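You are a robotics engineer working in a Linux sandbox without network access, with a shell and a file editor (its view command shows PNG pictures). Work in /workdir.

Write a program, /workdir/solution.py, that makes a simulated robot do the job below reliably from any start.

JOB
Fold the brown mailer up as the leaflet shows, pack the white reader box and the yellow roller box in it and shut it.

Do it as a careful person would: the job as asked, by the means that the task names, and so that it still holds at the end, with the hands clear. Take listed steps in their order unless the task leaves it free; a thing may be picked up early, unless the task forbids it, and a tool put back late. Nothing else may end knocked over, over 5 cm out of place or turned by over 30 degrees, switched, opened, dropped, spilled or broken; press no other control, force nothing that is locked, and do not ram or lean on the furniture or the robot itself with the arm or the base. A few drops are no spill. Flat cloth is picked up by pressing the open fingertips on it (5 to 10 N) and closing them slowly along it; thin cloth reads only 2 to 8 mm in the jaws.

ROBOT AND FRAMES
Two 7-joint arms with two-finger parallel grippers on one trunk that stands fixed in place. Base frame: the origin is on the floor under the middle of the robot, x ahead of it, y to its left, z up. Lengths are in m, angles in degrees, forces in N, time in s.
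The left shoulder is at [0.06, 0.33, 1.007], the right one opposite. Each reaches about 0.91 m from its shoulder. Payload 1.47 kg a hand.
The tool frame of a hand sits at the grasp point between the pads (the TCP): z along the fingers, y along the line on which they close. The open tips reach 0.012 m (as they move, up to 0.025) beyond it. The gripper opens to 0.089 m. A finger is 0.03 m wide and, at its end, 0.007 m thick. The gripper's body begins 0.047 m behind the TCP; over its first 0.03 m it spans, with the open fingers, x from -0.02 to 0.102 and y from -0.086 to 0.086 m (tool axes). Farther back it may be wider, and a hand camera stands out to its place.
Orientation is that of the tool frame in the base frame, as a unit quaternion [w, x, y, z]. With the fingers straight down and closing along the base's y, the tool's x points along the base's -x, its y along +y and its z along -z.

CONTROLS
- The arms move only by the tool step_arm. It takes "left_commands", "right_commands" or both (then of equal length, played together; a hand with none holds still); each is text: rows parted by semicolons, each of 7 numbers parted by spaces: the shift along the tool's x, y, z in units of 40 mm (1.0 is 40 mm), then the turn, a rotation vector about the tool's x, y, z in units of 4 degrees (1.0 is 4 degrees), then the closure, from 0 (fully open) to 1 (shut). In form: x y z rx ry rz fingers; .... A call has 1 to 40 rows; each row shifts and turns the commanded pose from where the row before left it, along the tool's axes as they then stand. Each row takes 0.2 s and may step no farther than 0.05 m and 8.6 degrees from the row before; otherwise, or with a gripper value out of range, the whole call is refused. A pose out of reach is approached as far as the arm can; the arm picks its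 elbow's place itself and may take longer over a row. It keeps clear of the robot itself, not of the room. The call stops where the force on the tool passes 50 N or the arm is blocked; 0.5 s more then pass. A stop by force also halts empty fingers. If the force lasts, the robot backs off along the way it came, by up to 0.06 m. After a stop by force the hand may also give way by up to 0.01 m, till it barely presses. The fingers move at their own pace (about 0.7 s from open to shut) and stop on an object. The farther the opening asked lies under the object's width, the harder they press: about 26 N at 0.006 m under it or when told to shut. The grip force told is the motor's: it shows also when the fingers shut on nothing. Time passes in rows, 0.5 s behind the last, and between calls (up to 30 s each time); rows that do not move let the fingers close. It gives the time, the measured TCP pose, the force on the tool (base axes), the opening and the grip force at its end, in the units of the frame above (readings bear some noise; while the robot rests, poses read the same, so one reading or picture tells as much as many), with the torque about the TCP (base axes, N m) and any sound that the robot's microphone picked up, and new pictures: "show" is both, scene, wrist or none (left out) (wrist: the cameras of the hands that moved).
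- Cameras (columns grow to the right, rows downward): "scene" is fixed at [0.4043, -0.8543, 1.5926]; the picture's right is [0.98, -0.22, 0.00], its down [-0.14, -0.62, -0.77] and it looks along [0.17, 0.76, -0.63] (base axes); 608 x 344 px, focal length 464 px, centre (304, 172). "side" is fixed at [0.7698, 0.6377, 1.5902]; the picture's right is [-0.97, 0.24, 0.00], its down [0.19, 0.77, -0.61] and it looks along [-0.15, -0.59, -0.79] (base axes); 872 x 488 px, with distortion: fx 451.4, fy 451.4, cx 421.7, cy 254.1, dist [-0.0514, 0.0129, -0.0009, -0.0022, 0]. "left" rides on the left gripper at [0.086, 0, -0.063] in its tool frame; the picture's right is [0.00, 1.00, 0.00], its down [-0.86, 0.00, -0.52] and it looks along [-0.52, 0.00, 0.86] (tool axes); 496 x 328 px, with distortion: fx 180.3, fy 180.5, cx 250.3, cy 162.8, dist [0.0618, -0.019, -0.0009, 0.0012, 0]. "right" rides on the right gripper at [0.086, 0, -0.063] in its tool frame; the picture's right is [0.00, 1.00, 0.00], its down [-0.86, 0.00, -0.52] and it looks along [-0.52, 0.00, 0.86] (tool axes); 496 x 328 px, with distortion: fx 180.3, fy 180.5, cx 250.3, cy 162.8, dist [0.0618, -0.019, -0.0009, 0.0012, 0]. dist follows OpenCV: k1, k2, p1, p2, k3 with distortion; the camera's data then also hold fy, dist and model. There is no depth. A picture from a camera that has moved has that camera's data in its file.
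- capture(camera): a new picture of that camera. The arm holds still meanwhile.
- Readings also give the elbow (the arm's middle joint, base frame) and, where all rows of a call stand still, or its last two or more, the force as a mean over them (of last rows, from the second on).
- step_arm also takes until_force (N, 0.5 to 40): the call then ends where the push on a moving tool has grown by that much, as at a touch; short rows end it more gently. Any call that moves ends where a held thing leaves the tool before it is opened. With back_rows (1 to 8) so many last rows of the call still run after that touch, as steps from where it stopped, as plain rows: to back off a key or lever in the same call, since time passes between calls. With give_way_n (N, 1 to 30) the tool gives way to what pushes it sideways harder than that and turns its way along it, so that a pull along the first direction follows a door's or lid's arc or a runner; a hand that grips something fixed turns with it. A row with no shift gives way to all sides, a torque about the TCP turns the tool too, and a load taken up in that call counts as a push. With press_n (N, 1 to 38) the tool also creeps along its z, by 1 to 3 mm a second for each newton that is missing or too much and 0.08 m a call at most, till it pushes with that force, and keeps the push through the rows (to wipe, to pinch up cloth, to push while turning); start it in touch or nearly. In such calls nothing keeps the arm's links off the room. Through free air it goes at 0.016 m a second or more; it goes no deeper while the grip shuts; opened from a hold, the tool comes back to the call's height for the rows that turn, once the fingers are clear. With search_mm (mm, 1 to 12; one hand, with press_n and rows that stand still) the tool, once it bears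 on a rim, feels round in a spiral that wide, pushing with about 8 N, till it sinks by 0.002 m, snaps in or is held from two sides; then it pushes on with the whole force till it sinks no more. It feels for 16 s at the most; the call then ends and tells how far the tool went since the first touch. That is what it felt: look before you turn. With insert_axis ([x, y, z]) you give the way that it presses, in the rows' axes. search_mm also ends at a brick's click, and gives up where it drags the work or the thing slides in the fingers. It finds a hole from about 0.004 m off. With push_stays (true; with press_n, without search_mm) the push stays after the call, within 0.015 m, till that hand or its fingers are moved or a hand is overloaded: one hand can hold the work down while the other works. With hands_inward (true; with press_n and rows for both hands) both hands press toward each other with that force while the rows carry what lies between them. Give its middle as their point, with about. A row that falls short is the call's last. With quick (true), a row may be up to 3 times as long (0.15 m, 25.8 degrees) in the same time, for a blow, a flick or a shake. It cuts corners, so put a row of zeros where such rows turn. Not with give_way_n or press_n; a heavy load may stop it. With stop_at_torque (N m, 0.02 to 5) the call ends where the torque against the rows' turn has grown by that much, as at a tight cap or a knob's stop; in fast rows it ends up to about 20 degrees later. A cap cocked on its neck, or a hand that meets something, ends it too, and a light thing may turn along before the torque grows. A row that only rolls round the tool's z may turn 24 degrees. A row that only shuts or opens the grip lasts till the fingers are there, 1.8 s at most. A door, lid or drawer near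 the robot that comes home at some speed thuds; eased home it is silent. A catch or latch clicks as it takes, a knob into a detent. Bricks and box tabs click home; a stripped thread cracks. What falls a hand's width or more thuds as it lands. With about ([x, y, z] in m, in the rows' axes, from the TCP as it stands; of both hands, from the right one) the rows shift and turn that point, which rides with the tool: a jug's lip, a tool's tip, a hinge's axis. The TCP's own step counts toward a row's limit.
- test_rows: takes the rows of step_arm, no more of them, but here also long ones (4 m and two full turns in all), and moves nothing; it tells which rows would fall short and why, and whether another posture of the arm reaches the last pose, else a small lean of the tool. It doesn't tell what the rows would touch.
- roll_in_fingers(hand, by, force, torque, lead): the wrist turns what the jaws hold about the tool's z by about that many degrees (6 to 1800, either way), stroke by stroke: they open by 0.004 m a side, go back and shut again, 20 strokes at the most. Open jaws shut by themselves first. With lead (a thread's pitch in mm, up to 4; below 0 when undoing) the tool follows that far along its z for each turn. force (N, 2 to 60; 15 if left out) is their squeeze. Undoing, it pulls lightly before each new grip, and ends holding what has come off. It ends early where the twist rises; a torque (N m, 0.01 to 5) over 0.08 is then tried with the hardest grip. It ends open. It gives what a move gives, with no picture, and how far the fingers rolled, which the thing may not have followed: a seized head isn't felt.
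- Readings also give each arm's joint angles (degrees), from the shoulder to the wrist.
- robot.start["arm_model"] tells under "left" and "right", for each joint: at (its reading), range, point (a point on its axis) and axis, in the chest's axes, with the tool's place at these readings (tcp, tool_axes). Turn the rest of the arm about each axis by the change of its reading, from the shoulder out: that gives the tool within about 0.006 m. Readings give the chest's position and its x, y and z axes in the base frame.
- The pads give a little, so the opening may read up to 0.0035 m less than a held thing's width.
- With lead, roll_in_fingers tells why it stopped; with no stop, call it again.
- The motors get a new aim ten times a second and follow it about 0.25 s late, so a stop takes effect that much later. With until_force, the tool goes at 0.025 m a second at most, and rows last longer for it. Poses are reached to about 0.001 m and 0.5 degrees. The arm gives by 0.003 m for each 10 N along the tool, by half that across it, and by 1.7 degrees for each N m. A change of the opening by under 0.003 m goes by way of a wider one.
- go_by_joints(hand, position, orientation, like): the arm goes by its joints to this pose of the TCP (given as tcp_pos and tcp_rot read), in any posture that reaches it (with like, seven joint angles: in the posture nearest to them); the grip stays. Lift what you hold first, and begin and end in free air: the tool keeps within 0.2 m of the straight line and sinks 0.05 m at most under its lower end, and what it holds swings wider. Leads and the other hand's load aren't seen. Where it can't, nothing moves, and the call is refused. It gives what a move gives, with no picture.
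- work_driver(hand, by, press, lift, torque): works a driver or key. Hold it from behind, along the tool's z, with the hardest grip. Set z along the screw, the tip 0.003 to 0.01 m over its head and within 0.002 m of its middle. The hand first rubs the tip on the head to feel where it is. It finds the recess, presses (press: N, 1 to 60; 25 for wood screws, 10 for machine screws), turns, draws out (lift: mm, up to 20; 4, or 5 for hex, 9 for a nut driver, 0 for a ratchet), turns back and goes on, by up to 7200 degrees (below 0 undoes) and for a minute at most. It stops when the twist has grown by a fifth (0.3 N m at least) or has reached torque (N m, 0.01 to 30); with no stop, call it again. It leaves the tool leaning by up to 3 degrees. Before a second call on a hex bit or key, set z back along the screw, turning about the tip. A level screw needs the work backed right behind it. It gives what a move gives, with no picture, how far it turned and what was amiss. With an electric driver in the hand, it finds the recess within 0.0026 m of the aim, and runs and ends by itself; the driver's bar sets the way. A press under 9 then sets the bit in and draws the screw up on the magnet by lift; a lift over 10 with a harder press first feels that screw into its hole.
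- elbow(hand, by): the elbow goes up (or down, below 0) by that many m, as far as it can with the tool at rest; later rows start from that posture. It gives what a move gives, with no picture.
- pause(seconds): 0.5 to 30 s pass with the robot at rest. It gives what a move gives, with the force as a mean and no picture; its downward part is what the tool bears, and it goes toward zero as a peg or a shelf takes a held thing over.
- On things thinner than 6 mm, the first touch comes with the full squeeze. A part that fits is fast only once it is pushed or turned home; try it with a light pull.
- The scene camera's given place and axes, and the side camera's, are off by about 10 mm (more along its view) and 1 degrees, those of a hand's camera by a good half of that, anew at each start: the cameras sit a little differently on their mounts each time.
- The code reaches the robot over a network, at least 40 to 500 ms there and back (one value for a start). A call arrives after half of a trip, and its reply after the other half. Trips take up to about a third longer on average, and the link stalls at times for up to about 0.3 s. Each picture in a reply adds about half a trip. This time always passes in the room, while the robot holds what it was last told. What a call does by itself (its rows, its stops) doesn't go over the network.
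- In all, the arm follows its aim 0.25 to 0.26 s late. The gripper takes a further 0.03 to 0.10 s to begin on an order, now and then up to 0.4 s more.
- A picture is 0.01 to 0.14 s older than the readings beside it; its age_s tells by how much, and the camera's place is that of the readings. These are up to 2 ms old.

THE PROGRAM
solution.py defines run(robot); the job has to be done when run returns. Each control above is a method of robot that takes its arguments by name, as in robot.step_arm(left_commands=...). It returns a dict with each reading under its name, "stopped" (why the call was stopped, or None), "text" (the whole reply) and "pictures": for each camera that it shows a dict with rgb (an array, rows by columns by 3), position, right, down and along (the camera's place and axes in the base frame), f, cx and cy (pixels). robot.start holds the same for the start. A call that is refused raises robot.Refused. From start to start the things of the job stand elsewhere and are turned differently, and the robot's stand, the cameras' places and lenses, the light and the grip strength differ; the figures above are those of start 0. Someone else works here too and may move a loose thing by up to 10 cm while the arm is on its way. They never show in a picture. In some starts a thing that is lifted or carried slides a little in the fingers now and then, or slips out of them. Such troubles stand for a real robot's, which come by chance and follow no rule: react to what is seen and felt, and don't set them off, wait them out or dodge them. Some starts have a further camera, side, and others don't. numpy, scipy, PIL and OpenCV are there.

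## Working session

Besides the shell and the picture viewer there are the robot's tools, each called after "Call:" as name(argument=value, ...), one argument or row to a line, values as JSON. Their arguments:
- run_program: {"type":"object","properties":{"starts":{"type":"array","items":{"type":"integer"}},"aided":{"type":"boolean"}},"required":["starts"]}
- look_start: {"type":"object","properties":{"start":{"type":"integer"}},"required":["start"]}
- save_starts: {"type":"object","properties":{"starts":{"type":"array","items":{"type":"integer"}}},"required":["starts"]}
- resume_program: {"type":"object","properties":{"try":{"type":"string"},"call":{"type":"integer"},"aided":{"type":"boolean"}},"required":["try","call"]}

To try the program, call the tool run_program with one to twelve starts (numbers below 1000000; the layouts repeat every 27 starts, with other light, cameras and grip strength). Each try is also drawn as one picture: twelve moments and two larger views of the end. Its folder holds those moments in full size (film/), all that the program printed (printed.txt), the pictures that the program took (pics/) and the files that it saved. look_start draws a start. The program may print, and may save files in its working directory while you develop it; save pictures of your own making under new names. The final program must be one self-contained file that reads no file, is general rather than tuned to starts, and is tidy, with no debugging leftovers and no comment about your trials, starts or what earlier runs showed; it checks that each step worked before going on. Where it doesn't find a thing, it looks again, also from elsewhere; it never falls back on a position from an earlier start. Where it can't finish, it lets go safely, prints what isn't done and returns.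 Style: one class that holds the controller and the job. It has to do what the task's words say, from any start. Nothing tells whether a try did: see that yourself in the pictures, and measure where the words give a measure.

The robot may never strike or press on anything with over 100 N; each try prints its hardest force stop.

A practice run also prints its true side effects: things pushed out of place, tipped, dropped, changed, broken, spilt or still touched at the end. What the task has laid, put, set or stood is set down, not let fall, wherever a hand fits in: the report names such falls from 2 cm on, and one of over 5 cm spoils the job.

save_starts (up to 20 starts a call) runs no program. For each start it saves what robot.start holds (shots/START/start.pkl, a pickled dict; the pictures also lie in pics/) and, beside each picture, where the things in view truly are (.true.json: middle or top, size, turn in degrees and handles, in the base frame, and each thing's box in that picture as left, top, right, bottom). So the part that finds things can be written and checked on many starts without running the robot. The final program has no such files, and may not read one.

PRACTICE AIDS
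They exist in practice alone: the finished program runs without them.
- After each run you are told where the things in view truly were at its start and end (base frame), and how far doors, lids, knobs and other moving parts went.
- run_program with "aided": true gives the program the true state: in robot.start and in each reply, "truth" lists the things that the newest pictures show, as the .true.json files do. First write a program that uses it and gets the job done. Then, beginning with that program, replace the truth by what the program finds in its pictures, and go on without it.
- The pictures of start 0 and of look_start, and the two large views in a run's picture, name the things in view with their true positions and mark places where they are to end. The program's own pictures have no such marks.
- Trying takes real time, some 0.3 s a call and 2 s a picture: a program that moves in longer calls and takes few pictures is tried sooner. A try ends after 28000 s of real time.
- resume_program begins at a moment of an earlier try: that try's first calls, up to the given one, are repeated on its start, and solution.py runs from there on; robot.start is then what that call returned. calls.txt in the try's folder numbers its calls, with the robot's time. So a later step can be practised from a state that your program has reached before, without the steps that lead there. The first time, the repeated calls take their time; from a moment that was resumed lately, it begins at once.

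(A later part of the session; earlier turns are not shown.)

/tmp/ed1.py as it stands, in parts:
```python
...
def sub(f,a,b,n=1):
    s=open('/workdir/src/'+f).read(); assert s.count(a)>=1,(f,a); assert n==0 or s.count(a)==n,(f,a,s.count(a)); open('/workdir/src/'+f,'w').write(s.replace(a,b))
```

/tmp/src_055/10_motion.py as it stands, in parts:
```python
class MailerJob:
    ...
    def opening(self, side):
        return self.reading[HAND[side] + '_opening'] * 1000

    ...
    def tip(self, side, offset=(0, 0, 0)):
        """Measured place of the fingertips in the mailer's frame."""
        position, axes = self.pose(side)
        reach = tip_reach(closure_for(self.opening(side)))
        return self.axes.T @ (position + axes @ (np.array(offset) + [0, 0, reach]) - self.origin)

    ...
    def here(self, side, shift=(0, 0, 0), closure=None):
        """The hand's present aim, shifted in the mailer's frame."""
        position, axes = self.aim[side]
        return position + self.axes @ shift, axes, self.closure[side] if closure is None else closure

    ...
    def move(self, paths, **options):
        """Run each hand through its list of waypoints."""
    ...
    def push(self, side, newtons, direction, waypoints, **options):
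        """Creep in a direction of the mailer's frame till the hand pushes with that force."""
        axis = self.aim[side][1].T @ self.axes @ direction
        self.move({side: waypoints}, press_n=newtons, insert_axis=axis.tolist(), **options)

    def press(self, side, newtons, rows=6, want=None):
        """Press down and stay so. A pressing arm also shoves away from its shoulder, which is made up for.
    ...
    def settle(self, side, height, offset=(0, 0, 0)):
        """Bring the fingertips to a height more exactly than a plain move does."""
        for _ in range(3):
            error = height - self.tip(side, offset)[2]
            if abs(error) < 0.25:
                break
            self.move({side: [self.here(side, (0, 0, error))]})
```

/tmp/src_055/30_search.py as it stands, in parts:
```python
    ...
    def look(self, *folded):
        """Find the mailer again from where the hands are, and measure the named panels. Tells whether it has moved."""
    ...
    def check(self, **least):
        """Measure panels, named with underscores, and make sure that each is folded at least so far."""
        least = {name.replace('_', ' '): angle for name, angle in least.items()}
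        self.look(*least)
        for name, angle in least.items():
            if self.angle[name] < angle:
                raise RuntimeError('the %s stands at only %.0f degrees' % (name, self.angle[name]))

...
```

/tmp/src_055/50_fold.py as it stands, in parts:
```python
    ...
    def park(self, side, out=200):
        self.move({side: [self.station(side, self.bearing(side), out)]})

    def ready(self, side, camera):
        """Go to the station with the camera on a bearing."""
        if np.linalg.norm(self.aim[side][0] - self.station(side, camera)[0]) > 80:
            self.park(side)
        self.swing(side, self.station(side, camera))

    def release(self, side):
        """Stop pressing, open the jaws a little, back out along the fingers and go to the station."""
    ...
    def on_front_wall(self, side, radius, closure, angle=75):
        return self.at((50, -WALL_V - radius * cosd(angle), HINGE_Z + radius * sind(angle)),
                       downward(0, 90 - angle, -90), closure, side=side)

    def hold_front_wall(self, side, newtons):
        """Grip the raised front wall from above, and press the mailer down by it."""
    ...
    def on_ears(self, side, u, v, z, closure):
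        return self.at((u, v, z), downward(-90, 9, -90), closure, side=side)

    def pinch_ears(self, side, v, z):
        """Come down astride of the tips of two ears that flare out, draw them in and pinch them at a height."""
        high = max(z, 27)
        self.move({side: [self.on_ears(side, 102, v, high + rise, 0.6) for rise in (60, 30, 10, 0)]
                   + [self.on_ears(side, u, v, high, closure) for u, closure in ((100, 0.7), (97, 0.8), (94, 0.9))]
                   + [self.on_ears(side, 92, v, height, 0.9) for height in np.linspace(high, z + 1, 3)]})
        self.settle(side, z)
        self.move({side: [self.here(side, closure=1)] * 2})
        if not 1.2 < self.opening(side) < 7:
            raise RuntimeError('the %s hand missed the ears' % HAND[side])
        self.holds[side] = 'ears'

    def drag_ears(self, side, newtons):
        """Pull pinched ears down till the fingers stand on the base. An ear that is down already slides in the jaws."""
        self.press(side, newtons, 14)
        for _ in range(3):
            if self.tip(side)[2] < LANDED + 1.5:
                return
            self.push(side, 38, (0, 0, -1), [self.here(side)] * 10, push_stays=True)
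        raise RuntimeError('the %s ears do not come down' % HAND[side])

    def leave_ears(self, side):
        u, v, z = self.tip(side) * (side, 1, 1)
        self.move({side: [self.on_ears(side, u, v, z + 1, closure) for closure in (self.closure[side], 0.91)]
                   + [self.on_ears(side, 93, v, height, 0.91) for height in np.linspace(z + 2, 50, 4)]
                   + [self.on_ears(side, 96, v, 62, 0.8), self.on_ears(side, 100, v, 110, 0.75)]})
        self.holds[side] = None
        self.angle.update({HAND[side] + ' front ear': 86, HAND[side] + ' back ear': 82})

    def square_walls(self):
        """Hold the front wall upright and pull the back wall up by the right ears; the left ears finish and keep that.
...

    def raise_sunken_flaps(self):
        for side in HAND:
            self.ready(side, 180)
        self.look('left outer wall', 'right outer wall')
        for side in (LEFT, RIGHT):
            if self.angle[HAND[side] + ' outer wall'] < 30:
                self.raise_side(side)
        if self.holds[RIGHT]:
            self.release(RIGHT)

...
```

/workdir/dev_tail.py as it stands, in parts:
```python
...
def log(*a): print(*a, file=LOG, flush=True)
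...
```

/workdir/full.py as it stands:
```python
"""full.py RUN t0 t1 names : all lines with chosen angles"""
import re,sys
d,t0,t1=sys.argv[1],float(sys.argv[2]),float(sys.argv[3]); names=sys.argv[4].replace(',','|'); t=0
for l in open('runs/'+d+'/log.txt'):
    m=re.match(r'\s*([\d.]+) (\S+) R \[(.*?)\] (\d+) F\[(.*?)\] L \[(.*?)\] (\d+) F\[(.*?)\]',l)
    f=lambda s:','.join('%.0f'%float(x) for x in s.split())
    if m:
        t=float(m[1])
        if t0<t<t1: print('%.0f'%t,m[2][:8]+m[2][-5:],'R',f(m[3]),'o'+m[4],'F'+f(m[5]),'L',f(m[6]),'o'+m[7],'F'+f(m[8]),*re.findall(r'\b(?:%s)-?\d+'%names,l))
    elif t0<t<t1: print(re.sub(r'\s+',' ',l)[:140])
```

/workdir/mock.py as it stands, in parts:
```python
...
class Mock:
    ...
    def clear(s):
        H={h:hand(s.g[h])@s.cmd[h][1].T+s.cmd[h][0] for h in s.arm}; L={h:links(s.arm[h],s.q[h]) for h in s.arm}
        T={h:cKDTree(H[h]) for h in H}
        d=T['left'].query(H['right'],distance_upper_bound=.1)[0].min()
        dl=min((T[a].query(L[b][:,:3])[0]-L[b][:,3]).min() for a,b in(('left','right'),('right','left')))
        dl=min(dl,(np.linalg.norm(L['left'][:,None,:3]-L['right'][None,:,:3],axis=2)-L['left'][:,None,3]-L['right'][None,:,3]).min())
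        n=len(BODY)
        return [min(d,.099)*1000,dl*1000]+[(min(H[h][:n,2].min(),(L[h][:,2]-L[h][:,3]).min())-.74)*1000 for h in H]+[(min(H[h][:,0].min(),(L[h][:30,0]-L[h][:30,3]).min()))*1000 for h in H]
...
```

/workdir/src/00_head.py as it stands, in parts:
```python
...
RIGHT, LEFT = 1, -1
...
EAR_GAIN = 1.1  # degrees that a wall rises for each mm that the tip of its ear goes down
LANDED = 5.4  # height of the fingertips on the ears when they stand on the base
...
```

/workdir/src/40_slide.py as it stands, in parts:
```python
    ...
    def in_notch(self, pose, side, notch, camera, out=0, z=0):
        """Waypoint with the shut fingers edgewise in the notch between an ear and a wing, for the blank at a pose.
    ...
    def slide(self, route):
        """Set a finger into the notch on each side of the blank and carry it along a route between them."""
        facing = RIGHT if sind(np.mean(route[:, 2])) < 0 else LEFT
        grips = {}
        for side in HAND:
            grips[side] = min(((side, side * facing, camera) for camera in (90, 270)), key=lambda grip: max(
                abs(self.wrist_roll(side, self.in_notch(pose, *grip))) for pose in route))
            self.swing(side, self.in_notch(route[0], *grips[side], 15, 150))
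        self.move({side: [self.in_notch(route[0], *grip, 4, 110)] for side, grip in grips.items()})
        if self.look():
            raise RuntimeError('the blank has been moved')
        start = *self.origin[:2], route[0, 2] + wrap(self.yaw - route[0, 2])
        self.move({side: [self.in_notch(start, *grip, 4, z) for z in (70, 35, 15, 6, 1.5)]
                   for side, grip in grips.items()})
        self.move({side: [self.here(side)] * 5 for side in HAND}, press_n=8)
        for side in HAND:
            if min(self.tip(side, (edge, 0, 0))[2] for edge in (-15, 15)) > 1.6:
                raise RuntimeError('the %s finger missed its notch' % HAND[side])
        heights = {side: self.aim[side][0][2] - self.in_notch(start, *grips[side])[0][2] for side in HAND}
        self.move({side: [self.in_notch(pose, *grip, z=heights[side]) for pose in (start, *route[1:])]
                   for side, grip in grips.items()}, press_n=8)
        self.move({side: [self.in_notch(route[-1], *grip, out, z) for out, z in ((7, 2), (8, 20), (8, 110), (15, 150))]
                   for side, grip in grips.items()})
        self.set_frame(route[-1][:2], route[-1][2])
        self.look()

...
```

```bash
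cd /workdir && cat > rolls.py <<'E'
import re,glob,sys
for f in sorted(glob.glob('/workdir/runs/0[4-9][0-9]_start*/log.txt')+glob.glob('/workdir/runs/1[0-9][0-9]_start*/log.txt')):
    if f.split('/')[3][:3]<sys.argv[1]: continue
    A={};seq=[];on=False;out=[]
    for l in open(f):
        if l.startswith('== STAGE 9'): on=True
        if l.startswith('== STAGE 10') or (on and l.startswith('== TROUBLE')): out.append('OK' if 'STAGE' in l else 'FAIL'); break
        if 'LOOK' in l:
            for n,a,b in re.findall(r'\*?([a-z]+)(-?\d+)/(-?\d+)',l): A[n]=int(b)
        elif re.match(r'\s*\d+\.\d ',l):
            for n,a in re.findall(r' ([a-z]{2,3})(-?\d+)',l.split('G')[-1]): A[n]=int(a)
            if on and 'roll_side' in l and A.get('rwt',0)>20: seq.append('%d/%d'%(A['rwt'],A.get('riw',0)))
            if on and not out: out.append('fw%s bw%s'%(A.get('fw'),A.get('bw')))
    if on: print(f.split('/')[3],out,' '.join(seq))
E
python rolls.py 044; python full.py 060_start47 366 380 fw,bw,lfe,lbe,low | cut -c1-200;  python full.py 060_start34 380 414 fw,bw,lfe,lbe,low | cut -c1-200 | grep -v release
```

```text
044_start13 ['fw91 bw88', 'FAIL'] 
044_start2 ['fw91 bw88', 'FAIL'] 
044_start20 ['fw91 bw84', 'FAIL'] 
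044_start25 ['fw91 bw87', 'OK'] 35/13 84/10 99/52 69/109 69/109
047_start13 ['fw91 bw90', 'OK'] 37/13 82/10 99/50 70/107
047_start2 ['fw91 bw87', 'OK'] 36/13 85/10 99/52 69/109
047_start25 ['fw91 bw88', 'OK'] 34/13 83/10 99/52 69/109 69/109
048_start1 ['fw90 bw89', 'OK'] 36/13 82/10 99/45 99/48 70/105
048_start3 ['fw90 bw90', 'OK'] 35/13 84/10 99/50 70/106
048_start6 ['fw90 bw87', 'OK'] 33/13 82/10 99/51 71/108 73/108
048_start8 ['fw91 bw88', 'OK'] 36/13 86/10 99/51 69/109
050_start9 ['fw92 bw92', 'FAIL'] 
051_start20 ['fw89 bw92', 'FAIL'] 
052_start20 ['fw90 bw92', 'FAIL'] 
053_start20 ['fw90 bw92', 'FAIL'] 
054_start20 ['fw80 bw90', 'FAIL'] 34/13 68/27 67/84 65/113
055_start20 ['fw92 bw89', 'OK'] 35/13 76/20 99/50 99/49 69/109
060_start31 ['fw92 bw88', 'FAIL'] 34/13 71/20 72/80 69/111 69/111
060_start34 ['fw92 bw90', 'FAIL'] 38/13 74/18 69/77 69/81 68/112
060_start36 ['fw92 bw89', 'OK'] 35/13 74/18 99/50 70/105
060_start47 ['fw92 bw88', 'FAIL'] 36/13 76/17 66/32
366 square_w:1153 R 94,5,10 o3 F1,0,-0 L -100,2,109 o36 F-1,0,0 lbe80 lfe86 fw91
 LOOK square_walls:1154 q0.94 err [-2.6 1.4] -0.3 at 407 28 -86.3 tilt 1 *bw87/ lbe83/80 
370 pinch_ea:1105 R 97,3,10 o3 F0,1,-1 L -90,1,9 o8 F0,0,2 lbe89 lfe89 fw91 low35
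370 pinch_ea:1108 R 97,2,10 o3 F-1,-0,-0 L -91,1,8 o8 F0,0,2 lfe89 lbe89 low29 fw91
371 pinch_ea:1108 R 97,2,10 o3 F-0,-0,0 L -91,0,7 o8 F0,0,4 lfe89 lbe89 low26 fw91
373 pinch_ea:1109 R 97,2,10 o3 F0,0,-0 L -92,0,7 o3 F-2,-0,3 lfe91 low30 lbe91 fw91
375 square_w:1156 R 97,2,10 o8 F1,1,0 L -91,0,7 o3 F-1,1,3 lfe91 low30 lbe91 fw91
378 drag_ear:1116 R 96,2,10 o8 F1,-0,-0 L -90,1,5 o3 F-3,-1,26 lfe92 low30 lbe92 fw92
381 square_w:1147 R 93,1,6 o3 F0,-5,10 L -50,-57,18 o3 F-0,2,11 fw92 lfe87 low35 lbe85 bw90
382 square_w:1148 R 93,1,6 o3 F1,-2,5 L -50,-57,18 o3 F-1,1,10 fw92 lfe87 low35 lbe85 bw90
384 square_w:1148 R 94,1,7 o3 F-2,-2,-1 L -50,-58,18 o3 F2,2,9 fw91 lfe86 low35 lbe84 bw89
384 square_w:1148 R 94,1,8 o3 F-3,-1,0 L -50,-58,18 o3 F0,0,10 fw91 lfe86 low35 lbe84 bw89
395 square_w:1152 R 96,1,10 o3 F0,0,-1 L -199,-37,209 o30 F-0,-0,-0 fw91 bw89 lfe86
397 square_w:1153 R 96,1,10 o3 F0,0,0 L -102,2,112 o36 F-0,1,-0 lbe84 lfe86 fw91
 LOOK square_walls:1154 q0.95 err [-1.7 1.9] 0.2 at 501 -20 -91.8 tilt 1 *bw90/ 
401 pinch_ea:1105 R 97,-0,10 o3 F-0,1,0 L -91,2,9 o8 F0,1,2 lbe88 lfe88 fw91 low32
402 pinch_ea:1108 R 97,-1,9 o3 F0,-0,1 L -92,2,7 o8 F-1,-1,5 lfe88 lbe88 low21
403 pinch_ea:1108 R 97,-0,10 o3 F0,0,-1 L -93,2,6 o8 F-2,-3,8 lfe87 lbe87 low15
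404 pinch_ea:1108 R 97,-0,10 o3 F0,-0,0 L -93,2,6 o8 F-1,-3,8 lfe87 lbe87 low12
406 pinch_ea:1109 R 97,-0,9 o3 F0,2,1 L -92,3,6 o3 F-2,-3,7 lfe90 lbe90 low20
408 square_w:1156 R 96,0,9 o8 F1,0,0 L -92,3,6 o3 F-1,-2,7 lfe91 lbe90 low20
411 drag_ear:1116 R 96,-0,10 o8 F0,0,1 L -92,3,5 o3 F0,0,23 lfe91 lbe91 low20
```

```bash
cd /workdir && sed -n '/def on_ears/,/def roll_side/p' /tmp/src_047/50_fold.py; python full.py 048_start3 0 700 fw,bw,lfe,lbe,low | sed -n '/STAGE 8/,/STAGE 9/p' | cut -c1-170 | grep -v release
```

```text
== STAGE 8 stand the walls upright 284.6 
288 square_w:1095 R 200,-24,210 o0 F1,1,0 L -50,-61,19 o3 F0,0,1 fw75 lfe75 low42 lbe75 bw61
290 square_w:1095 R 201,-24,210 o0 F-0,0,0 L -50,-61,19 o3 F1,-0,0 fw75 lfe75 low42 lbe75 bw61
292 square_w:1097 R 99,7,111 o27 F1,0,-0 L -50,-56,19 o3 F0,0,1 fw91 lfe86 low37 lbe75 bw62
294 square_w:1099 R 99,7,111 o27 F-0,-1,-0 L -50,-56,19 o3 F1,-1,10 fw91 lfe86 low37 lbe75 bw62
 LOOK square_walls:1101 q0.90 err [-0.6 -0. ] 0.1 at 458 14 -91.9 tilt 0 rfe78/86 lfe78/86 low42/37 
297 square_w:1102 R 92,8,32 o3 F2,2,3 L -50,-56,19 o3 F-1,-1,11 fw91 lfe86 low37 lbe75 bw62
301 square_w:1106 R 92,3,5 o4 F6,-9,39 L -50,-56,19 o4 F1,2,10 fw92 lfe87 low36 lbe88 bw92
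302 square_w:1111 R 96,-1,6 o3 F-5,4,-0 L -50,-57,19 o4 F0,-2,8 fw91 lfe86 low36 lbe87 bw91
303 square_w:1112 R 97,-3,6 o3 F-3,3,-1 L -49,-58,19 o4 F-1,-2,10 fw90 lfe86 low36 lbe86 bw91
304 square_w:1112 R 97,-3,8 o3 F-3,3,-1 L -49,-58,19 o4 F-1,-3,10 fw90 lfe85 low36 lbe86 bw91
305 square_w:1112 R 98,-4,8 o3 F-2,4,-0 L -49,-58,19 o4 F-2,-4,11 fw90 lfe85 low36 lbe86 bw91
315 hold_ear:1123 R 98,-4,11 o4 F1,0,0 L -198,-36,210 o32 F0,0,0 fw90 bw90
318 hold_ear:1124 R 98,-4,11 o4 F0,-0,-1 L -98,0,112 o27 F1,0,0 lbe86 fw90 lfe84
 LOOK hold_ears:1125 q0.85 err [-1.2 1.6] -0.0 at 454 12 -92.0 tilt 1 lfe78/84 lbe77/86 
321 hold_ear:1126 R 97,0,10 o4 F2,-0,-0 L -90,1,10 o10 F-1,0,0 lbe89 fw90 lfe89 low36
324 hold_ear:1128 R 97,-0,10 o4 F2,-0,0 L -90,2,5 o10 F-1,-0,18 lfe93 lbe93 low22
326 hold_ear:1129 R 97,-0,10 o4 F1,-0,1 L -90,2,5 o4 F-1,-1,20 lfe93 lbe93 low25
328 leave_ea:1087 R 104,-6,106 o22 F1,1,-0 L -89,2,5 o4 F-2,-2,23 lfe93 lbe93 low25 fw89 bw90
331 square_w:1117 R 201,-23,210 o22 F-0,0,-0 L -89,2,5 o4 F-0,-2,24 lfe93 lbe93 low25 fw90 bw90
 LOOK square_walls:1119 q0.98 err [-0.1 1.1] -0.4 at 451 9 -93.4 tilt 0 *bw92/90 rbe80/85 
== STAGE 9 roll in the right wall 330.6 
```

```bash
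cd /workdir && grep -n "def hold_ears" -B32 -A14 runs/048_start3/solution.py | cut -c1-140; cat m3.py | head -40
```

```text
1089-            for u, z, closure in ((u, z + 2, 0.91), (93, 20, 0.91), (93, 35, 0.91), (93, 50, 0.91), (96, 62, 0.8),
1090-                                  (100, 110, 0.75))]})
1091-        self.holds[side] = None
1092-
1093-    def square_walls(self):
1094-        """Pinch both right ears and drag them down, which pulls the walls upright; then the left ears keep them so."""
1095-        self.ready(RIGHT, -90)
1096-        self.hold_front_wall(LEFT, 0)
1097-        self.move({RIGHT: [self.at_ears(RIGHT, 125, -30, 150, 0.7), self.at_ears(RIGHT, 100, 6.5, 110, 0.7)],
1098-                   LEFT: [self.on_front_wall(LEFT, 18, 1, angle) for angle in (80, 85, 91)]})
1099-        self.press(LEFT, 10, 5)
1100-        self.angle['front wall'] = 91
1101-        self.look()
1102-        self.move({RIGHT: [self.at_ears(RIGHT, u, 6.5, z, closure) for u, z, closure in (
1103-            (100, 90, 0.7), (100, 60, 0.7), (100, 35, 0.7), (98, 31, 0.8), (95, 31, 0.9), (93, 31, 1), (92, 31, 1))]})
1104-        if not 1.2 < self.opening(RIGHT) < 7:
1105-            raise RuntimeError('the right hand missed the ears')
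1106-        self.press(RIGHT, 38, 14)
1107-        for _ in range(2):
1108-            if self.tip(RIGHT)[2] > 7:
1109-                self.push(RIGHT, 38, (0, 0, -1), [self.here(RIGHT)] * 8, push_stays=True)
1110-        u, v, z = self.tip(RIGHT)
1111-        self.move({RIGHT: [self.at_ears(RIGHT, u, v, z, 1), self.at_ears(RIGHT, u, v, z + 3.5, 1)]})
1112-        self.settle(RIGHT, z + 3.5)
1113-        self.angle.update({'back wall': 89, 'right front ear': 90, 'right back ear': 90, 'right outer wall': 30})
1114-        self.release(LEFT)
1115-        self.hold_ears(LEFT)
1116-        self.leave_ears(RIGHT)
1117-        self.park(RIGHT)
1118-        self.angle.update({'right front ear': 80, 'right back ear': 80})
1119-        self.check(back_wall=85)
1120-
1121:    def hold_ears(self, side):
1122-        """Press on the base between the tips of two ears and pinch them, so that both walls stay as they stand."""
1123-        self.ready(side, -90)
1124-        self.move({side: [self.at_ears(side, 110, -50, 140, 0.7), self.at_ears(side, 98, 1, 110, 0.7)]})
1125-        self.look()
1126-        self.move({side: [self.at_ears(side, u, 1, z, closure) for u, z, closure in (
1127-            (98, 90, 0.7), (98, 60, 0.7), (98, 30, 0.7), (95, 24, 0.8), (91, 18, 0.9), (91, 8, 0.9))]})
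1128-        self.press(side, 20)
1129-        self.push(side, 22, (0, 0, -1), [self.here(side, closure=1)] * 3, push_stays=True)
1130-        if not 1.2 < self.opening(side) < 7 or self.tip(side)[2] > 9:
1131-            raise RuntimeError('the %s hand missed the ears' % HAND[side])
1132-        self.holds[side] = 'ears'
1133-        self.angle.update({HAND[side] + ' front ear': 93, HAND[side] + ' back ear': 93, HAND[side] + ' outer wall': 30})
1134-
1135-    def roll_side(self, side):
import sys; from off import *
from mock import Mock
def mk(x,y,yaw,verbose=False):
    r=Mock(verbose=verbose); j=S.MailerJob(r); j.set_frame((x,y),yaw)
    j.look=lambda *a:j.angle.update({n:max(j.angle[n],20) for n in a if n=='front wall' and j.holds[-1]}); j.check=lambda **k:None
    j.opening=lambda s:(j.reading[S.HAND[s]+'_opening']*1000 if j.closure[s]<1 else 9 if sys._getframe(1).f_code.co_name in('latch','hold_side_wall') else 3)
    j.settle=lambda *a:None
    n=j.note
    def note(r): n(r); j.clicks+=1
    j.note=note
    for s in S.HAND: j.swing(s,j.station(s,0))
    r.log.clear(); return j,r
ST=[('fold_front_wall',),('start_back_crease',),('fold_back_wall',),('fold_ears',1),('fold_ears',-1),('raise_side',-1),('raise_side',1),('square_walls',),('roll_right_side',),('roll_left_side',),('fold_tuck_flap',),('fold_wing',1),('fold_wing',-1),('shut_lid',)]
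def go(a,verbose=False):
    j,r=mk(*a,verbose); out=[]
    for n,*k in ST:
        r.log.clear(); t=r.t; getattr(j,n)(*k)
        e=max(r.log,key=lambda l:l[2]); c=min(r.log,key=lambda l:min(l[1][:2])); x=min(min(l[1][4:]) for l in r.log)
        if e[2]>.001: out.append('IK%.0f@%s'%(e[2]*1000,e[0]))
        if min(c[1][:2])<8: out.append('C%.0f@%s'%(min(c[1][:2]),c[0]))
        if x<215: out.append('X%.0f@%s'%(x,n))
    return a,round(r.t),out
if __name__=='__main__':
    if len(sys.argv)>1: print(go(tuple(map(float,sys.argv[1:4])),len(sys.argv)>4))
```

```bash
cd /workdir && python - <<'E'
exec(open('/tmp/ed1.py').read())
sub('50_fold.py','''    def pinch_ears(self, side, v, z):
        """Come down astride of the tips of two ears that flare out, draw them in and pinch them at a height."""
        high = max(z, 27)
        self.move({side: [self.on_ears(side, 102, v, high + rise, 0.6) for rise in (60, 30, 10, 0)]
                   + [self.on_ears(side, u, v, high, closure) for u, closure in ((100, 0.7), (97, 0.8), (94, 0.9))]
                   + [self.on_ears(side, 92, v, height, 0.9) for height in np.linspace(high, z + 1, 3)]})
        self.settle(side, z)
        self.move({side: [self.here(side, closure=1)] * 2})
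        if not 1.2 < self.opening(side) < 7:
''','''    def straddle_ears(self, side, v, z):
        """Come down astride of the tips of two ears that flare out, draw them in and go on down to a height."""
        high = max(z, 27)
        self.move({side: [self.on_ears(side, 102, v, high + rise, 0.6) for rise in (60, 30, 10, 0)]
                   + [self.on_ears(side, u, v, high, closure) for u, closure in ((100, 0.7), (97, 0.8), (94, 0.9))]
                   + [self.on_ears(side, 91.5, v, height, 0.9) for height in np.linspace(high, z + 1, 3)]})
        self.settle(side, z)

    def pinch_ears(self, side, newtons=0):
        if newtons:
            self.push(side, newtons, (0, 0, -1), [self.here(side, closure=1)] * 3, push_stays=True)
        else:
            self.move({side: [self.here(side, closure=1)] * 2})
        if not 1.2 < self.opening(side) < 7:
''')
sub('50_fold.py','''    def drag_ears(self, side, newtons):
        """Pull pinched ears down till the fingers stand on the base. An ear that is down already slides in the jaws."""
        self.press(side, newtons, 14)
''','''    def drag_ears(self, side):
        """Pull pinched ears down till the fingers stand on the base. An ear that is down already slides in the jaws."""
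        self.press(side, 38, 14)
''')
sub('50_fold.py','''    def leave_ears(self, side):
''','''    def ease_ears(self, side, rise):
        """Let pinched ears come up a little, so that the walls no longer lean inward."""
        u, v, z = self.tip(side) * (side, 1, 1)
        self.move({side: [self.on_ears(side, u, v, height, 1) for height in (z, z + rise / 2)]})
        self.settle(side, z + rise)

    def leave_ears(self, side):
''')
s=open('src/50_fold.py').read()
a=s.index("    def square_walls(self)");b=s.index("    def raise_sunken_flaps")
s=s[:a]+'''    def square_walls(self):
        """Hold the front wall upright and pull the back wall up by the right ears; then the left ears keep them so.

        Neither may lean inward, where it or a wing of the lid would be in the way of the side flaps."""
        if not self.holds[LEFT]:
            self.raise_sunken_flaps()
        self.ready(RIGHT, -90)
        self.hold_front_wall(LEFT, 0)
        self.move({RIGHT: [self.on_ears(RIGHT, 125, -30, 150, 0.6), self.on_ears(RIGHT, 102, 6.5, 110, 0.6)],
                   LEFT: [self.on_front_wall(LEFT, 18, 1, angle) for angle in (80, 85, 91)]})
        self.press(LEFT, 10, 5)
        self.angle.update({'front wall': 91, 'right front ear': 86, 'left front ear': 86})
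        self.look('back wall')
        self.straddle_ears(RIGHT, 6.5, min(LANDED + (93.5 - self.angle['back wall']) / EAR_GAIN, 34))
        self.pinch_ears(RIGHT)
        self.drag_ears(RIGHT)
        self.ease_ears(RIGHT, 3.5)
        self.angle.update({'front wall': 90, 'back wall': 88, 'right front ear': 90, 'right back ear': 90,
                           'left back ear': 83, 'right outer wall': 27, 'left outer wall': 32})
        self.release(LEFT)
        self.ready(LEFT, -90)
        self.move({LEFT: [self.on_ears(LEFT, 110, -50, 140, 0.6), self.on_ears(LEFT, 102, 1, 110, 0.6)]})
        self.check(back_wall=76)
        if self.angle['back wall'] < 86:
            self.pull_up_back_wall()
        else:
            self.straddle_ears(LEFT, 1, LANDED + 3)
            self.press(LEFT, 20)
        self.pinch_ears(LEFT, 22)
        self.leave_ears(RIGHT)
        self.park(RIGHT)
        self.angle.update({'back wall': 88, 'left front ear': 92, 'left back ear': 92, 'left outer wall': 25})
        self.check(back_wall=85)

    def pull_up_back_wall(self):
        """Drag the left ears down too, by what the back wall still lacks, and let the right ones ease both walls."""
        self.straddle_ears(LEFT, 1, LANDED + (92.5 - self.angle['back wall']) / EAR_GAIN)
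        self.pinch_ears(LEFT)
        self.move({RIGHT: [self.here(RIGHT, closure=0.91)]})
        self.drag_ears(LEFT)
        self.pinch_ears(RIGHT)
        self.push(LEFT, 20, (0, 0, -1), [self.here(LEFT, closure=0.9)] * 3, push_stays=True)
        self.ease_ears(RIGHT, 3)

'''+s[b:]
open('src/50_fold.py','w').write(s)
# slide: slower, lighter
sub('40_slide.py',"press_n=8","press_n=5",2)
sub('40_slide.py',"""        self.move({side: [self.in_notch(pose, *grip, z=heights[side]) for pose in (start, *route[1:])]
""","""        poses = ndimage.zoom(np.vstack([start, route[1:]]), (2, 1), order=1)
        self.move({side: [self.in_notch(pose, *grip, z=heights[side]) for pose in poses]
""")
E
python build.py; grep -A22 "fold_back_wall:1010" runs/060_start27/raw.txt | grep -E "right_(joint|tcp)" | head -3; cat mock.py | head -60; cat off.py
```

```text
right_tcp_pos: [0.7513, -0.0877, 0.8891]
right_tcp_rot: [-0.315, 0.598, 0.687, 0.268]
right_joint angles: [4.6, 73.6, 1.5, 25.8, 47.5, 86.3, -98.5]
"""kinematic stand-in for the robot: reports hand-hand / hand-table clearance, reach and joint limits per call"""
import numpy as np, pickle, sys, traceback
from scipy.spatial.transform import Rotation as Rot
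from scipy.spatial import cKDTree
from kin import Arm
def boxpts(x,y,z,d=7):
    g=[np.linspace(a,b,max(2,int(np.ceil((b-a)/d))+1)) for a,b in(x,y,z)]
    P=np.stack(np.meshgrid(*g,indexing='ij'),-1); m=np.zeros(P.shape[:3],bool)
    m[[0,-1]]=1;m[:,[0,-1]]=1;m[:,:,[0,-1]]=1
    return P[m]
BODY=np.vstack([boxpts((-29,29),(-52,52),(-80,-45)),boxpts((-37,37),(-50,50),(-150,-80)),boxpts((-58,-33),(-18,18),(-112,-77)),
  boxpts((72,108),(-14,14),(-95,-60)),boxpts((37,58),(-5,5),(-122,-103)),boxpts((58,80),(-5,5),(-107,-88))])
def tipz(g):
    y=0.0889*(1-g)/2-0.0090
    return np.sqrt(0.055**2-y*y)-0.04204+0.012
def hand(g):
    w=44.45*(1-g); t=tipz(g)*1000; P=[BODY]
    for s in(1,-1):
        for B in (boxpts((-15,15),(w,w+4.6),(t-7.5,t),4),boxpts((-15,15),(w,w+11.5),(t-41,t-7.5),5),boxpts((-11,11),(w+4,w+22),(t-52,t-41)),boxpts((-9,9),(w+10,53+.77*w),(t-66-.2*w,t-52-.2*w))):
            P.append(B*[1,s,1])
    return np.vstack(P)/1000
def seg(a,b,r): n=int(np.linalg.norm(b-a)/.012)+2; return np.c_[np.linspace(a,b,n),np.full(n,r)]
def links(arm,q):
    p,R,P,A=arm.fk(q); z=R[:,2]
    A=A.copy(); A[4]*=-np.sign(A[4]@(P[3]-P[5])); side=P[5]+A[5]*.075*arm.sg
    return np.vstack([seg(p-.16*z,p-.25*z,.039),seg(p-.245*z,P[5],.041),seg(P[5],side,.040),seg(side,side-A[4]*.08,.032),seg(side-A[4]*.08,P[5]-A[4]*.18,.038),seg(P[5]-A[4]*.17,P[5]-A[4]*.34,.047),seg(P[5]-A[4]*.34,P[3],.055),seg(P[3],P[0],.06)])
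class Refused(Exception): pass
class Mock:
    Refused=Refused
    def __init__(s,start=25,verbose=True):
        s.start=pickle.load(open(f'/workdir/shots/{start}/start.pkl','rb')); st=s.start; s.verbose=verbose
        s.arm={h:Arm(st['arm_model'][h],np.array(st['chest position'])) for h in('left','right')}
        for h,a in s.arm.items(): a.sg=-1 if h=='right' else 1
        s.q={h:np.radians(st[h+'_joint angles']) for h in s.arm}; s.g={h:0. for h in s.arm}; s.t=0; s.n=0
        s.cmd={h:s.arm[h].fk(s.q[h])[:2] for h in s.arm}; s.log=[]; s.obst=None
    def reply(s):
        r=dict(stopped=None,text='',clock=round(s.t,1),pictures={})
        for h in s.arm:
            p,R=s.cmd[h]; q=Rot.from_matrix(R).as_quat()
            r.update({h+'_tcp_pos':list(p),h+'_tcp_rot':[q[3],*q[:3]],h+'_force':[0,0,0],h+'_moment':[0,0,0],h+'_opening':.0889*(1-s.g[h]),h+'_grip_force':0,h+'_joint angles':list(np.round(np.degrees(s.q[h]),1))})
        return r
    def clear(s):
        H={h:hand(s.g[h])@s.cmd[h][1].T+s.cmd[h][0] for h in s.arm}; L={h:links(s.arm[h],s.q[h]) for h in s.arm}
        T={h:cKDTree(H[h]) for h in H}
        d=T['left'].query(H['right'],distance_upper_bound=.1)[0].min()
        dl=min((T[a].query(L[b][:,:3])[0]-L[b][:,3]).min() for a,b in(('left','right'),('right','left')))
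        dl=min(dl,(np.linalg.norm(L['left'][:,None,:3]-L['right'][None,:,:3],axis=2)-L['left'][:,None,3]-L['right'][None,:,3]).min())
        n=len(BODY)
        return [min(d,.099)*1000,dl*1000]+[(min(H[h][:n,2].min(),(L[h][:,2]-L[h][:,3]).min())-.74)*1000 for h in H]+[(min(H[h][:,0].min(),(L[h][:30,0]-L[h][:30,3]).min()))*1000 for h in H]
    def note(s,what,cl,err):
        s.n+=1; cl=np.min(cl,0); st=[f for f in traceback.extract_stack() if f.filename.endswith(('steps.py','solution.py')) and f.name not in('move','play','run','hold','call','push','press','swing')]
        where='%s:%d'%(st[-1].name,st[-1].lineno) if st else ''
        s.log.append((where,cl,err,{h:np.degrees(s.q[h]) for h in s.q}))
        if s.verbose: print('%3d %-16s t%5.0f hands %3.0f arms %4.0f bodyz %4.0f %4.0f minx %4.0f %4.0f'%(s.n,where,s.t,*cl),'IKERR %.0f'%(err*1000) if err>.001 else '',*[np.round(np.degrees(s.q[h])).astype(int) for h in what])
    def step_arm(s,**kw):
        rows={h:np.array([[float(x) for x in r.split()] for r in kw[h+'_commands'].split(';')]) for h in s.arm if kw.get(h+'_commands')}
        n=len(next(iter(rows.values()))); cl=[]; err=0
        for i in range(n):
            for h,r in rows.items():
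                p,R=s.cmd[h]; assert np.linalg.norm(r[i,:3])<=1.2501 and np.linalg.norm(r[i,3:6])*4<=(24.01 if abs(r[i,:5]).max()<1e-4 else 8.601),r[i]
import sys,glob,time,pickle; sys.path.insert(0,'/workdir')
import types,numpy as np, cv2
S=types.ModuleType("S"); exec(compile("".join(open(f).read() for f in sorted(glob.glob("/workdir/src/*.py"))),"solution.py","exec"),S.__dict__)
from util import load
from layouts import things
from mock import Mock
np.set_printoptions(suppress=True,precision=2,linewidth=200)
def job(): return S.MailerJob(Mock(verbose=False))
def views(j,files): return [j.view(f[:-4].split('_')[-1],load(f)) for f in files]
def draw(j,v,st,k=2):
    im=cv2.resize(v['rgb'][...,::-1],None,fx=k,fy=k,interpolation=cv2.INTER_CUBIC)
    P=j.project(v,j.rims(st)[0])
    for p in P: cv2.circle(im,tuple(np.int32((p+.5)*k)),0,(0,0,255),-1)
    r=j.match_outline(v,st,2)
    if r is not None:
        for p,w in zip(r[3],r[4]): cv2.circle(im,tuple(np.int32((p+.5)*k)),1,(0,255,0),-1)
    return im
```

```bash
cd /workdir && sed -n 60,90p mock.py; cat > m4.py <<'E'
import sys; from m3 import *
def go2(a):
    j,r=mk(*a); out=[]; j4={}
    j.tip=lambda s,o=(0,0,0),t=j.tip:(np.array([t(s,o)[0],-116.5,t(s,o)[2]]) if sys._getframe(1).f_code.co_name=='lift_front_edge' else np.array([*t(s,o)[:2],5.]) if sys._getframe(1).f_code.co_name in('drag_ears',) else t(s,o))
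    for n,*k in ST:
        r.log.clear(); getattr(j,n)(*k)
        e=max(r.log,key=lambda l:l[2]); c=min(r.log,key=lambda l:min(l[1][:2])); x=min(min(l[1][4:]) for l in r.log)
        for l in r.log:
            for h in l[3]:
                if l[3][h][3]<j4.get(h,(999,))[0]: j4[h]=(round(l[3][h][3]),l[0])
        if e[2]>.001: out.append('IK%.0f@%s'%(e[2]*1000,e[0]))
        if min(c[1][:2])<8: out.append('C%.0f@%s'%(min(c[1][:2]),c[0]))
        if x<215: out.append('X%.0f@%s'%(x,n))
    return a,j4,out
if __name__=='__main__':
    import multiprocessing as mp
    with mp.Pool(2) as p:
        for r in p.imap(go2,eval(sys.argv[1])): print(r,flush=True)
E
time python m4.py "[(502,83,-80.6),(500,20,-90),(510,70,-90),(510,70,-94)]"
```

```text
                p,R=s.cmd[h]; assert np.linalg.norm(r[i,:3])<=1.2501 and np.linalg.norm(r[i,3:6])*4<=(24.01 if abs(r[i,:5]).max()<1e-4 else 8.601),r[i]
                s.cmd[h]=(p+R@r[i,:3]*.04,R@Rot.from_rotvec(np.radians(r[i,3:6]*4)).as_matrix()); s.g[h]=r[i,6]
                s.q[h],e=s.arm[h].ik(*s.cmd[h],s.q[h],pref=s.q[h][2]*.8,it=25); err=max(err,e)
            if i%2==1 or i==n-1: cl.append(s.clear())
        s.t+=.2*n+.9; s.note(rows,cl,err); return s.reply()
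    def go_by_joints(s,hand,position,orientation,like):
        o=orientation; s.cmd[hand]=(np.array(position),Rot.from_quat([*o[1:],o[0]]).as_matrix())
        s.q[hand],e=s.arm[hand].ik(*s.cmd[hand],np.radians(like)); s.t+=4; s.note([hand],[s.clear()],e); return s.reply()
    def capture(s,camera): return s.reply()
    def pause(s,seconds): return s.reply()
((502, 83, -80.6), {'left': (74, 'release:880'), 'right': (-3, 'fold_back_wall:1016')}, ['C6@strokes:349', 'X204@fold_front_wall', 'IK431@fold_back_wall:1016', 'X209@fold_ears'])
((500, 20, -90), {'left': (55, 'release:880'), 'right': (65, 'strokes:349')}, ['C6@strokes:349', 'X186@fold_front_wall'])
((510, 70, -90), {'left': (60, 'release:880'), 'right': (56, 'strokes:349')}, ['C6@strokes:349', 'X196@fold_front_wall'])
((510, 70, -94), {'left': (56, 'release:880'), 'right': (67, 'strokes:349')}, ['C6@strokes:349', 'X191@fold_front_wall'])
real	0m14.613s
user	0m26.092s
sys	0m0.137s
```

```bash
cd /workdir && sed -i "s/if min(c\[1\]\[:2\])<8: out/if min(c[1][:2])<5: out/; s/if x<215: out/if x<-215: out/" m4.py && time python m4.py "[(x,y,a) for x in (400,470,520) for y in (-110,-50,20,90,140) for a in (-100,-94,-88,-82)]" | sed "s/'//g; s/left: //; s/right: //; s/strokes:349/s/g; s/release:880/rel/g"
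```

```text
((400, -110, -100), {(53, rel), (110, s)}, [])
((400, -110, -94), {(61, rel), (103, s)}, [IK13@s])
((400, -110, -88), {(69, rel), (96, s)}, [IK56@s, IK2@hold_front_wall:901, IK1@s, IK2@hold_front_wall:901])
((400, -110, -82), {(76, rel), (87, s)}, [IK73@s, IK10@hold_front_wall:901, IK5@rel, IK10@hold_front_wall:901])
((400, -50, -100), {(72, rel), (111, s)}, [IK17@hold_front_wall:901, IK17@release:876, IK13@s, IK17@hold_front_wall:901, IK16@raise_side:1089, IK16@rel])
((400, -50, -94), {(77, rel), (104, s)}, [])
((400, -50, -88), {(82, rel), (97, s)}, [IK2@hold_front_wall:901, IK2@raise_side:1089])
((400, -50, -82), {(87, rel), (89, s)}, [IK13@hold_front_wall:901, IK6@rel, IK13@hold_front_wall:901])
((400, 20, -100), {(86, rel), (110, s)}, [IK22@hold_front_wall:901, IK18@release:876, IK7@s, IK22@hold_front_wall:901, IK24@raise_side:1089, IK12@rel, IK4@s])
((400, 20, -94), {(90, rel), (103, s)}, [IK6@hold_front_wall:901, IK5@release:876, IK2@s, IK6@hold_front_wall:901, IK7@raise_side:1089, IK3@rel])
((400, 20, -88), {(93, rel), (95, s)}, [])
((400, 20, -82), {(97, rel), (86, s)}, [IK16@hold_front_wall:901, IK15@release:876, IK23@raise_side:1089, IK6@square_walls:1151])
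((400, 90, -100), {(94, s), (107, s)}, [IK16@hold_front_wall:901, IK10@rel, IK2@s, IK16@hold_front_wall:901, IK4@raise_side:1089, IK10@rel, IK12@s])
((400, 90, -94), {(99, rel), (99, s)}, [IK6@start_back_crease:986, IK3@release:876, IK2@s, IK5@hold_front_wall:901, IK3@raise_side:1089, IK2@rel])
((400, 90, -88), {(102, rel), (90, s)}, [])
((400, 90, -82), {(105, rel), (81, s)}, [])
((400, 140, -100), {(90, s), (99, s)}, [IK15@hold_front_wall:901, IK6@rel, IK2@s, IK15@hold_front_wall:901, IK2@raise_side:1089, IK6@rel, IK3@roll_side:1222, IK10@s])
((400, 140, -94), {(99, s), (95, s)}, [IK4@start_back_crease:986, IK2@release:876, IK2@s, IK3@hold_front_wall:901, IK1@raise_side:1089])
((400, 140, -88), {(106, rel), (85, s)}, [])
((400, 140, -82), {(108, rel), (75, s)}, [])
((470, -110, -100), {(-3, start_back_crease:986), (92, s)}, [IK400@park:863])
((470, -110, -94), {(32, hold_flat:887), (84, s)}, [IK18@rel])
((470, -110, -88), {(26, rel), (74, s)}, [IK4@rel])
((470, -110, -82), {(43, rel), (62, s)}, [])
((470, -50, -100), {(27, rel), (93, s)}, [])
((470, -50, -94), {(45, rel), (85, s)}, [])
((470, -50, -88), {(55, rel), (75, s)}, [])
((470, -50, -82), {(63, rel), (63, s)}, [])
((470, 20, -100), {(61, rel), (93, s)}, [])
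((470, 20, -94), {(66, rel), (83, s)}, [])
((470, 20, -88), {(71, rel), (73, s)}, [])
((470, 20, -82), {(76, rel), (60, s)}, [])
((470, 90, -100), {(71, s), (89, s)}, [IK1@s])
((470, 90, -94), {(77, rel), (80, s)}, [])
((470, 90, -88), {(81, rel), (68, s)}, [])
((470, 90, -82), {(85, rel), (52, s)}, [])
((470, 140, -100), {(66, s), (83, s)}, [IK1@s, IK10@straddle_ears:1106, IK14@roll_side:1222])
((470, 140, -94), {(78, s), (75, s)}, [])
((470, 140, -88), {(86, rel), (61, s)}, [])
((470, 140, -82), {(89, rel), (40, s)}, [IK2@s])
((520, -110, -100), {(9, hold_flat:887), (76, s)}, [IK6@hold_flat:887, IK63@rel])
((520, -110, -94), {(8, hold_flat:887), (65, s)}, [IK53@rel])
((520, -110, -88), {(15, rel), (50, s)}, [IK44@rel])
((520, -110, -82), {(27, s), (-3, fold_back_wall:1016)}, [IK29@rel, IK412@fold_back_wall:1016, IK2@square_walls:1151, IK11@s])
((520, -50, -100), {(29, hold_flat:887), (78, s)}, [IK37@rel])
((520, -50, -94), {(-3, start_back_crease:986), (67, s)}, [IK389@park:863])
((520, -50, -88), {(35, hold_flat:887), (52, s)}, [IK17@rel])
((520, -50, -82), {(23, rel), (23, s)}, [IK3@rel, IK26@s])
((520, 20, -100), {(-3, start_back_crease:986), (78, s)}, [IK404@park:863])
((520, 20, -94), {(23, rel), (65, s)}, [])
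((520, 20, -88), {(44, rel), (48, s)}, [])
((520, 20, -82), {(53, rel), (-3, fold_back_wall:1016)}, [IK418@fold_back_wall:1016])
((520, 90, -100), {(-3, ready:869), (74, s)}, [IK423@park:863])
((520, 90, -94), {(55, rel), (60, s)}, [])
((520, 90, -88), {(60, rel), (-3, fold_back_wall:1016)}, [IK429@fold_back_wall:1016])
((520, 90, -82), {(66, rel), (-3, fold_back_wall:1016)}, [IK425@fold_back_wall:1016])
((520, 140, -100), {(-3, ready:869), (67, s)}, [IK16@square_walls:1164, IK18@roll_side:1222, IK5@hold_side_wall:914, IK420@park:863])
((520, 140, -94), {(58, s), (54, s)}, [])
((520, 140, -88), {(67, rel), (19, s)}, [IK20@s])
((520, 140, -82), {(71, rel), (29, s)}, [IK51@s])
real	3m34.894s
user	6m58.944s
sys	0m0.574s
```

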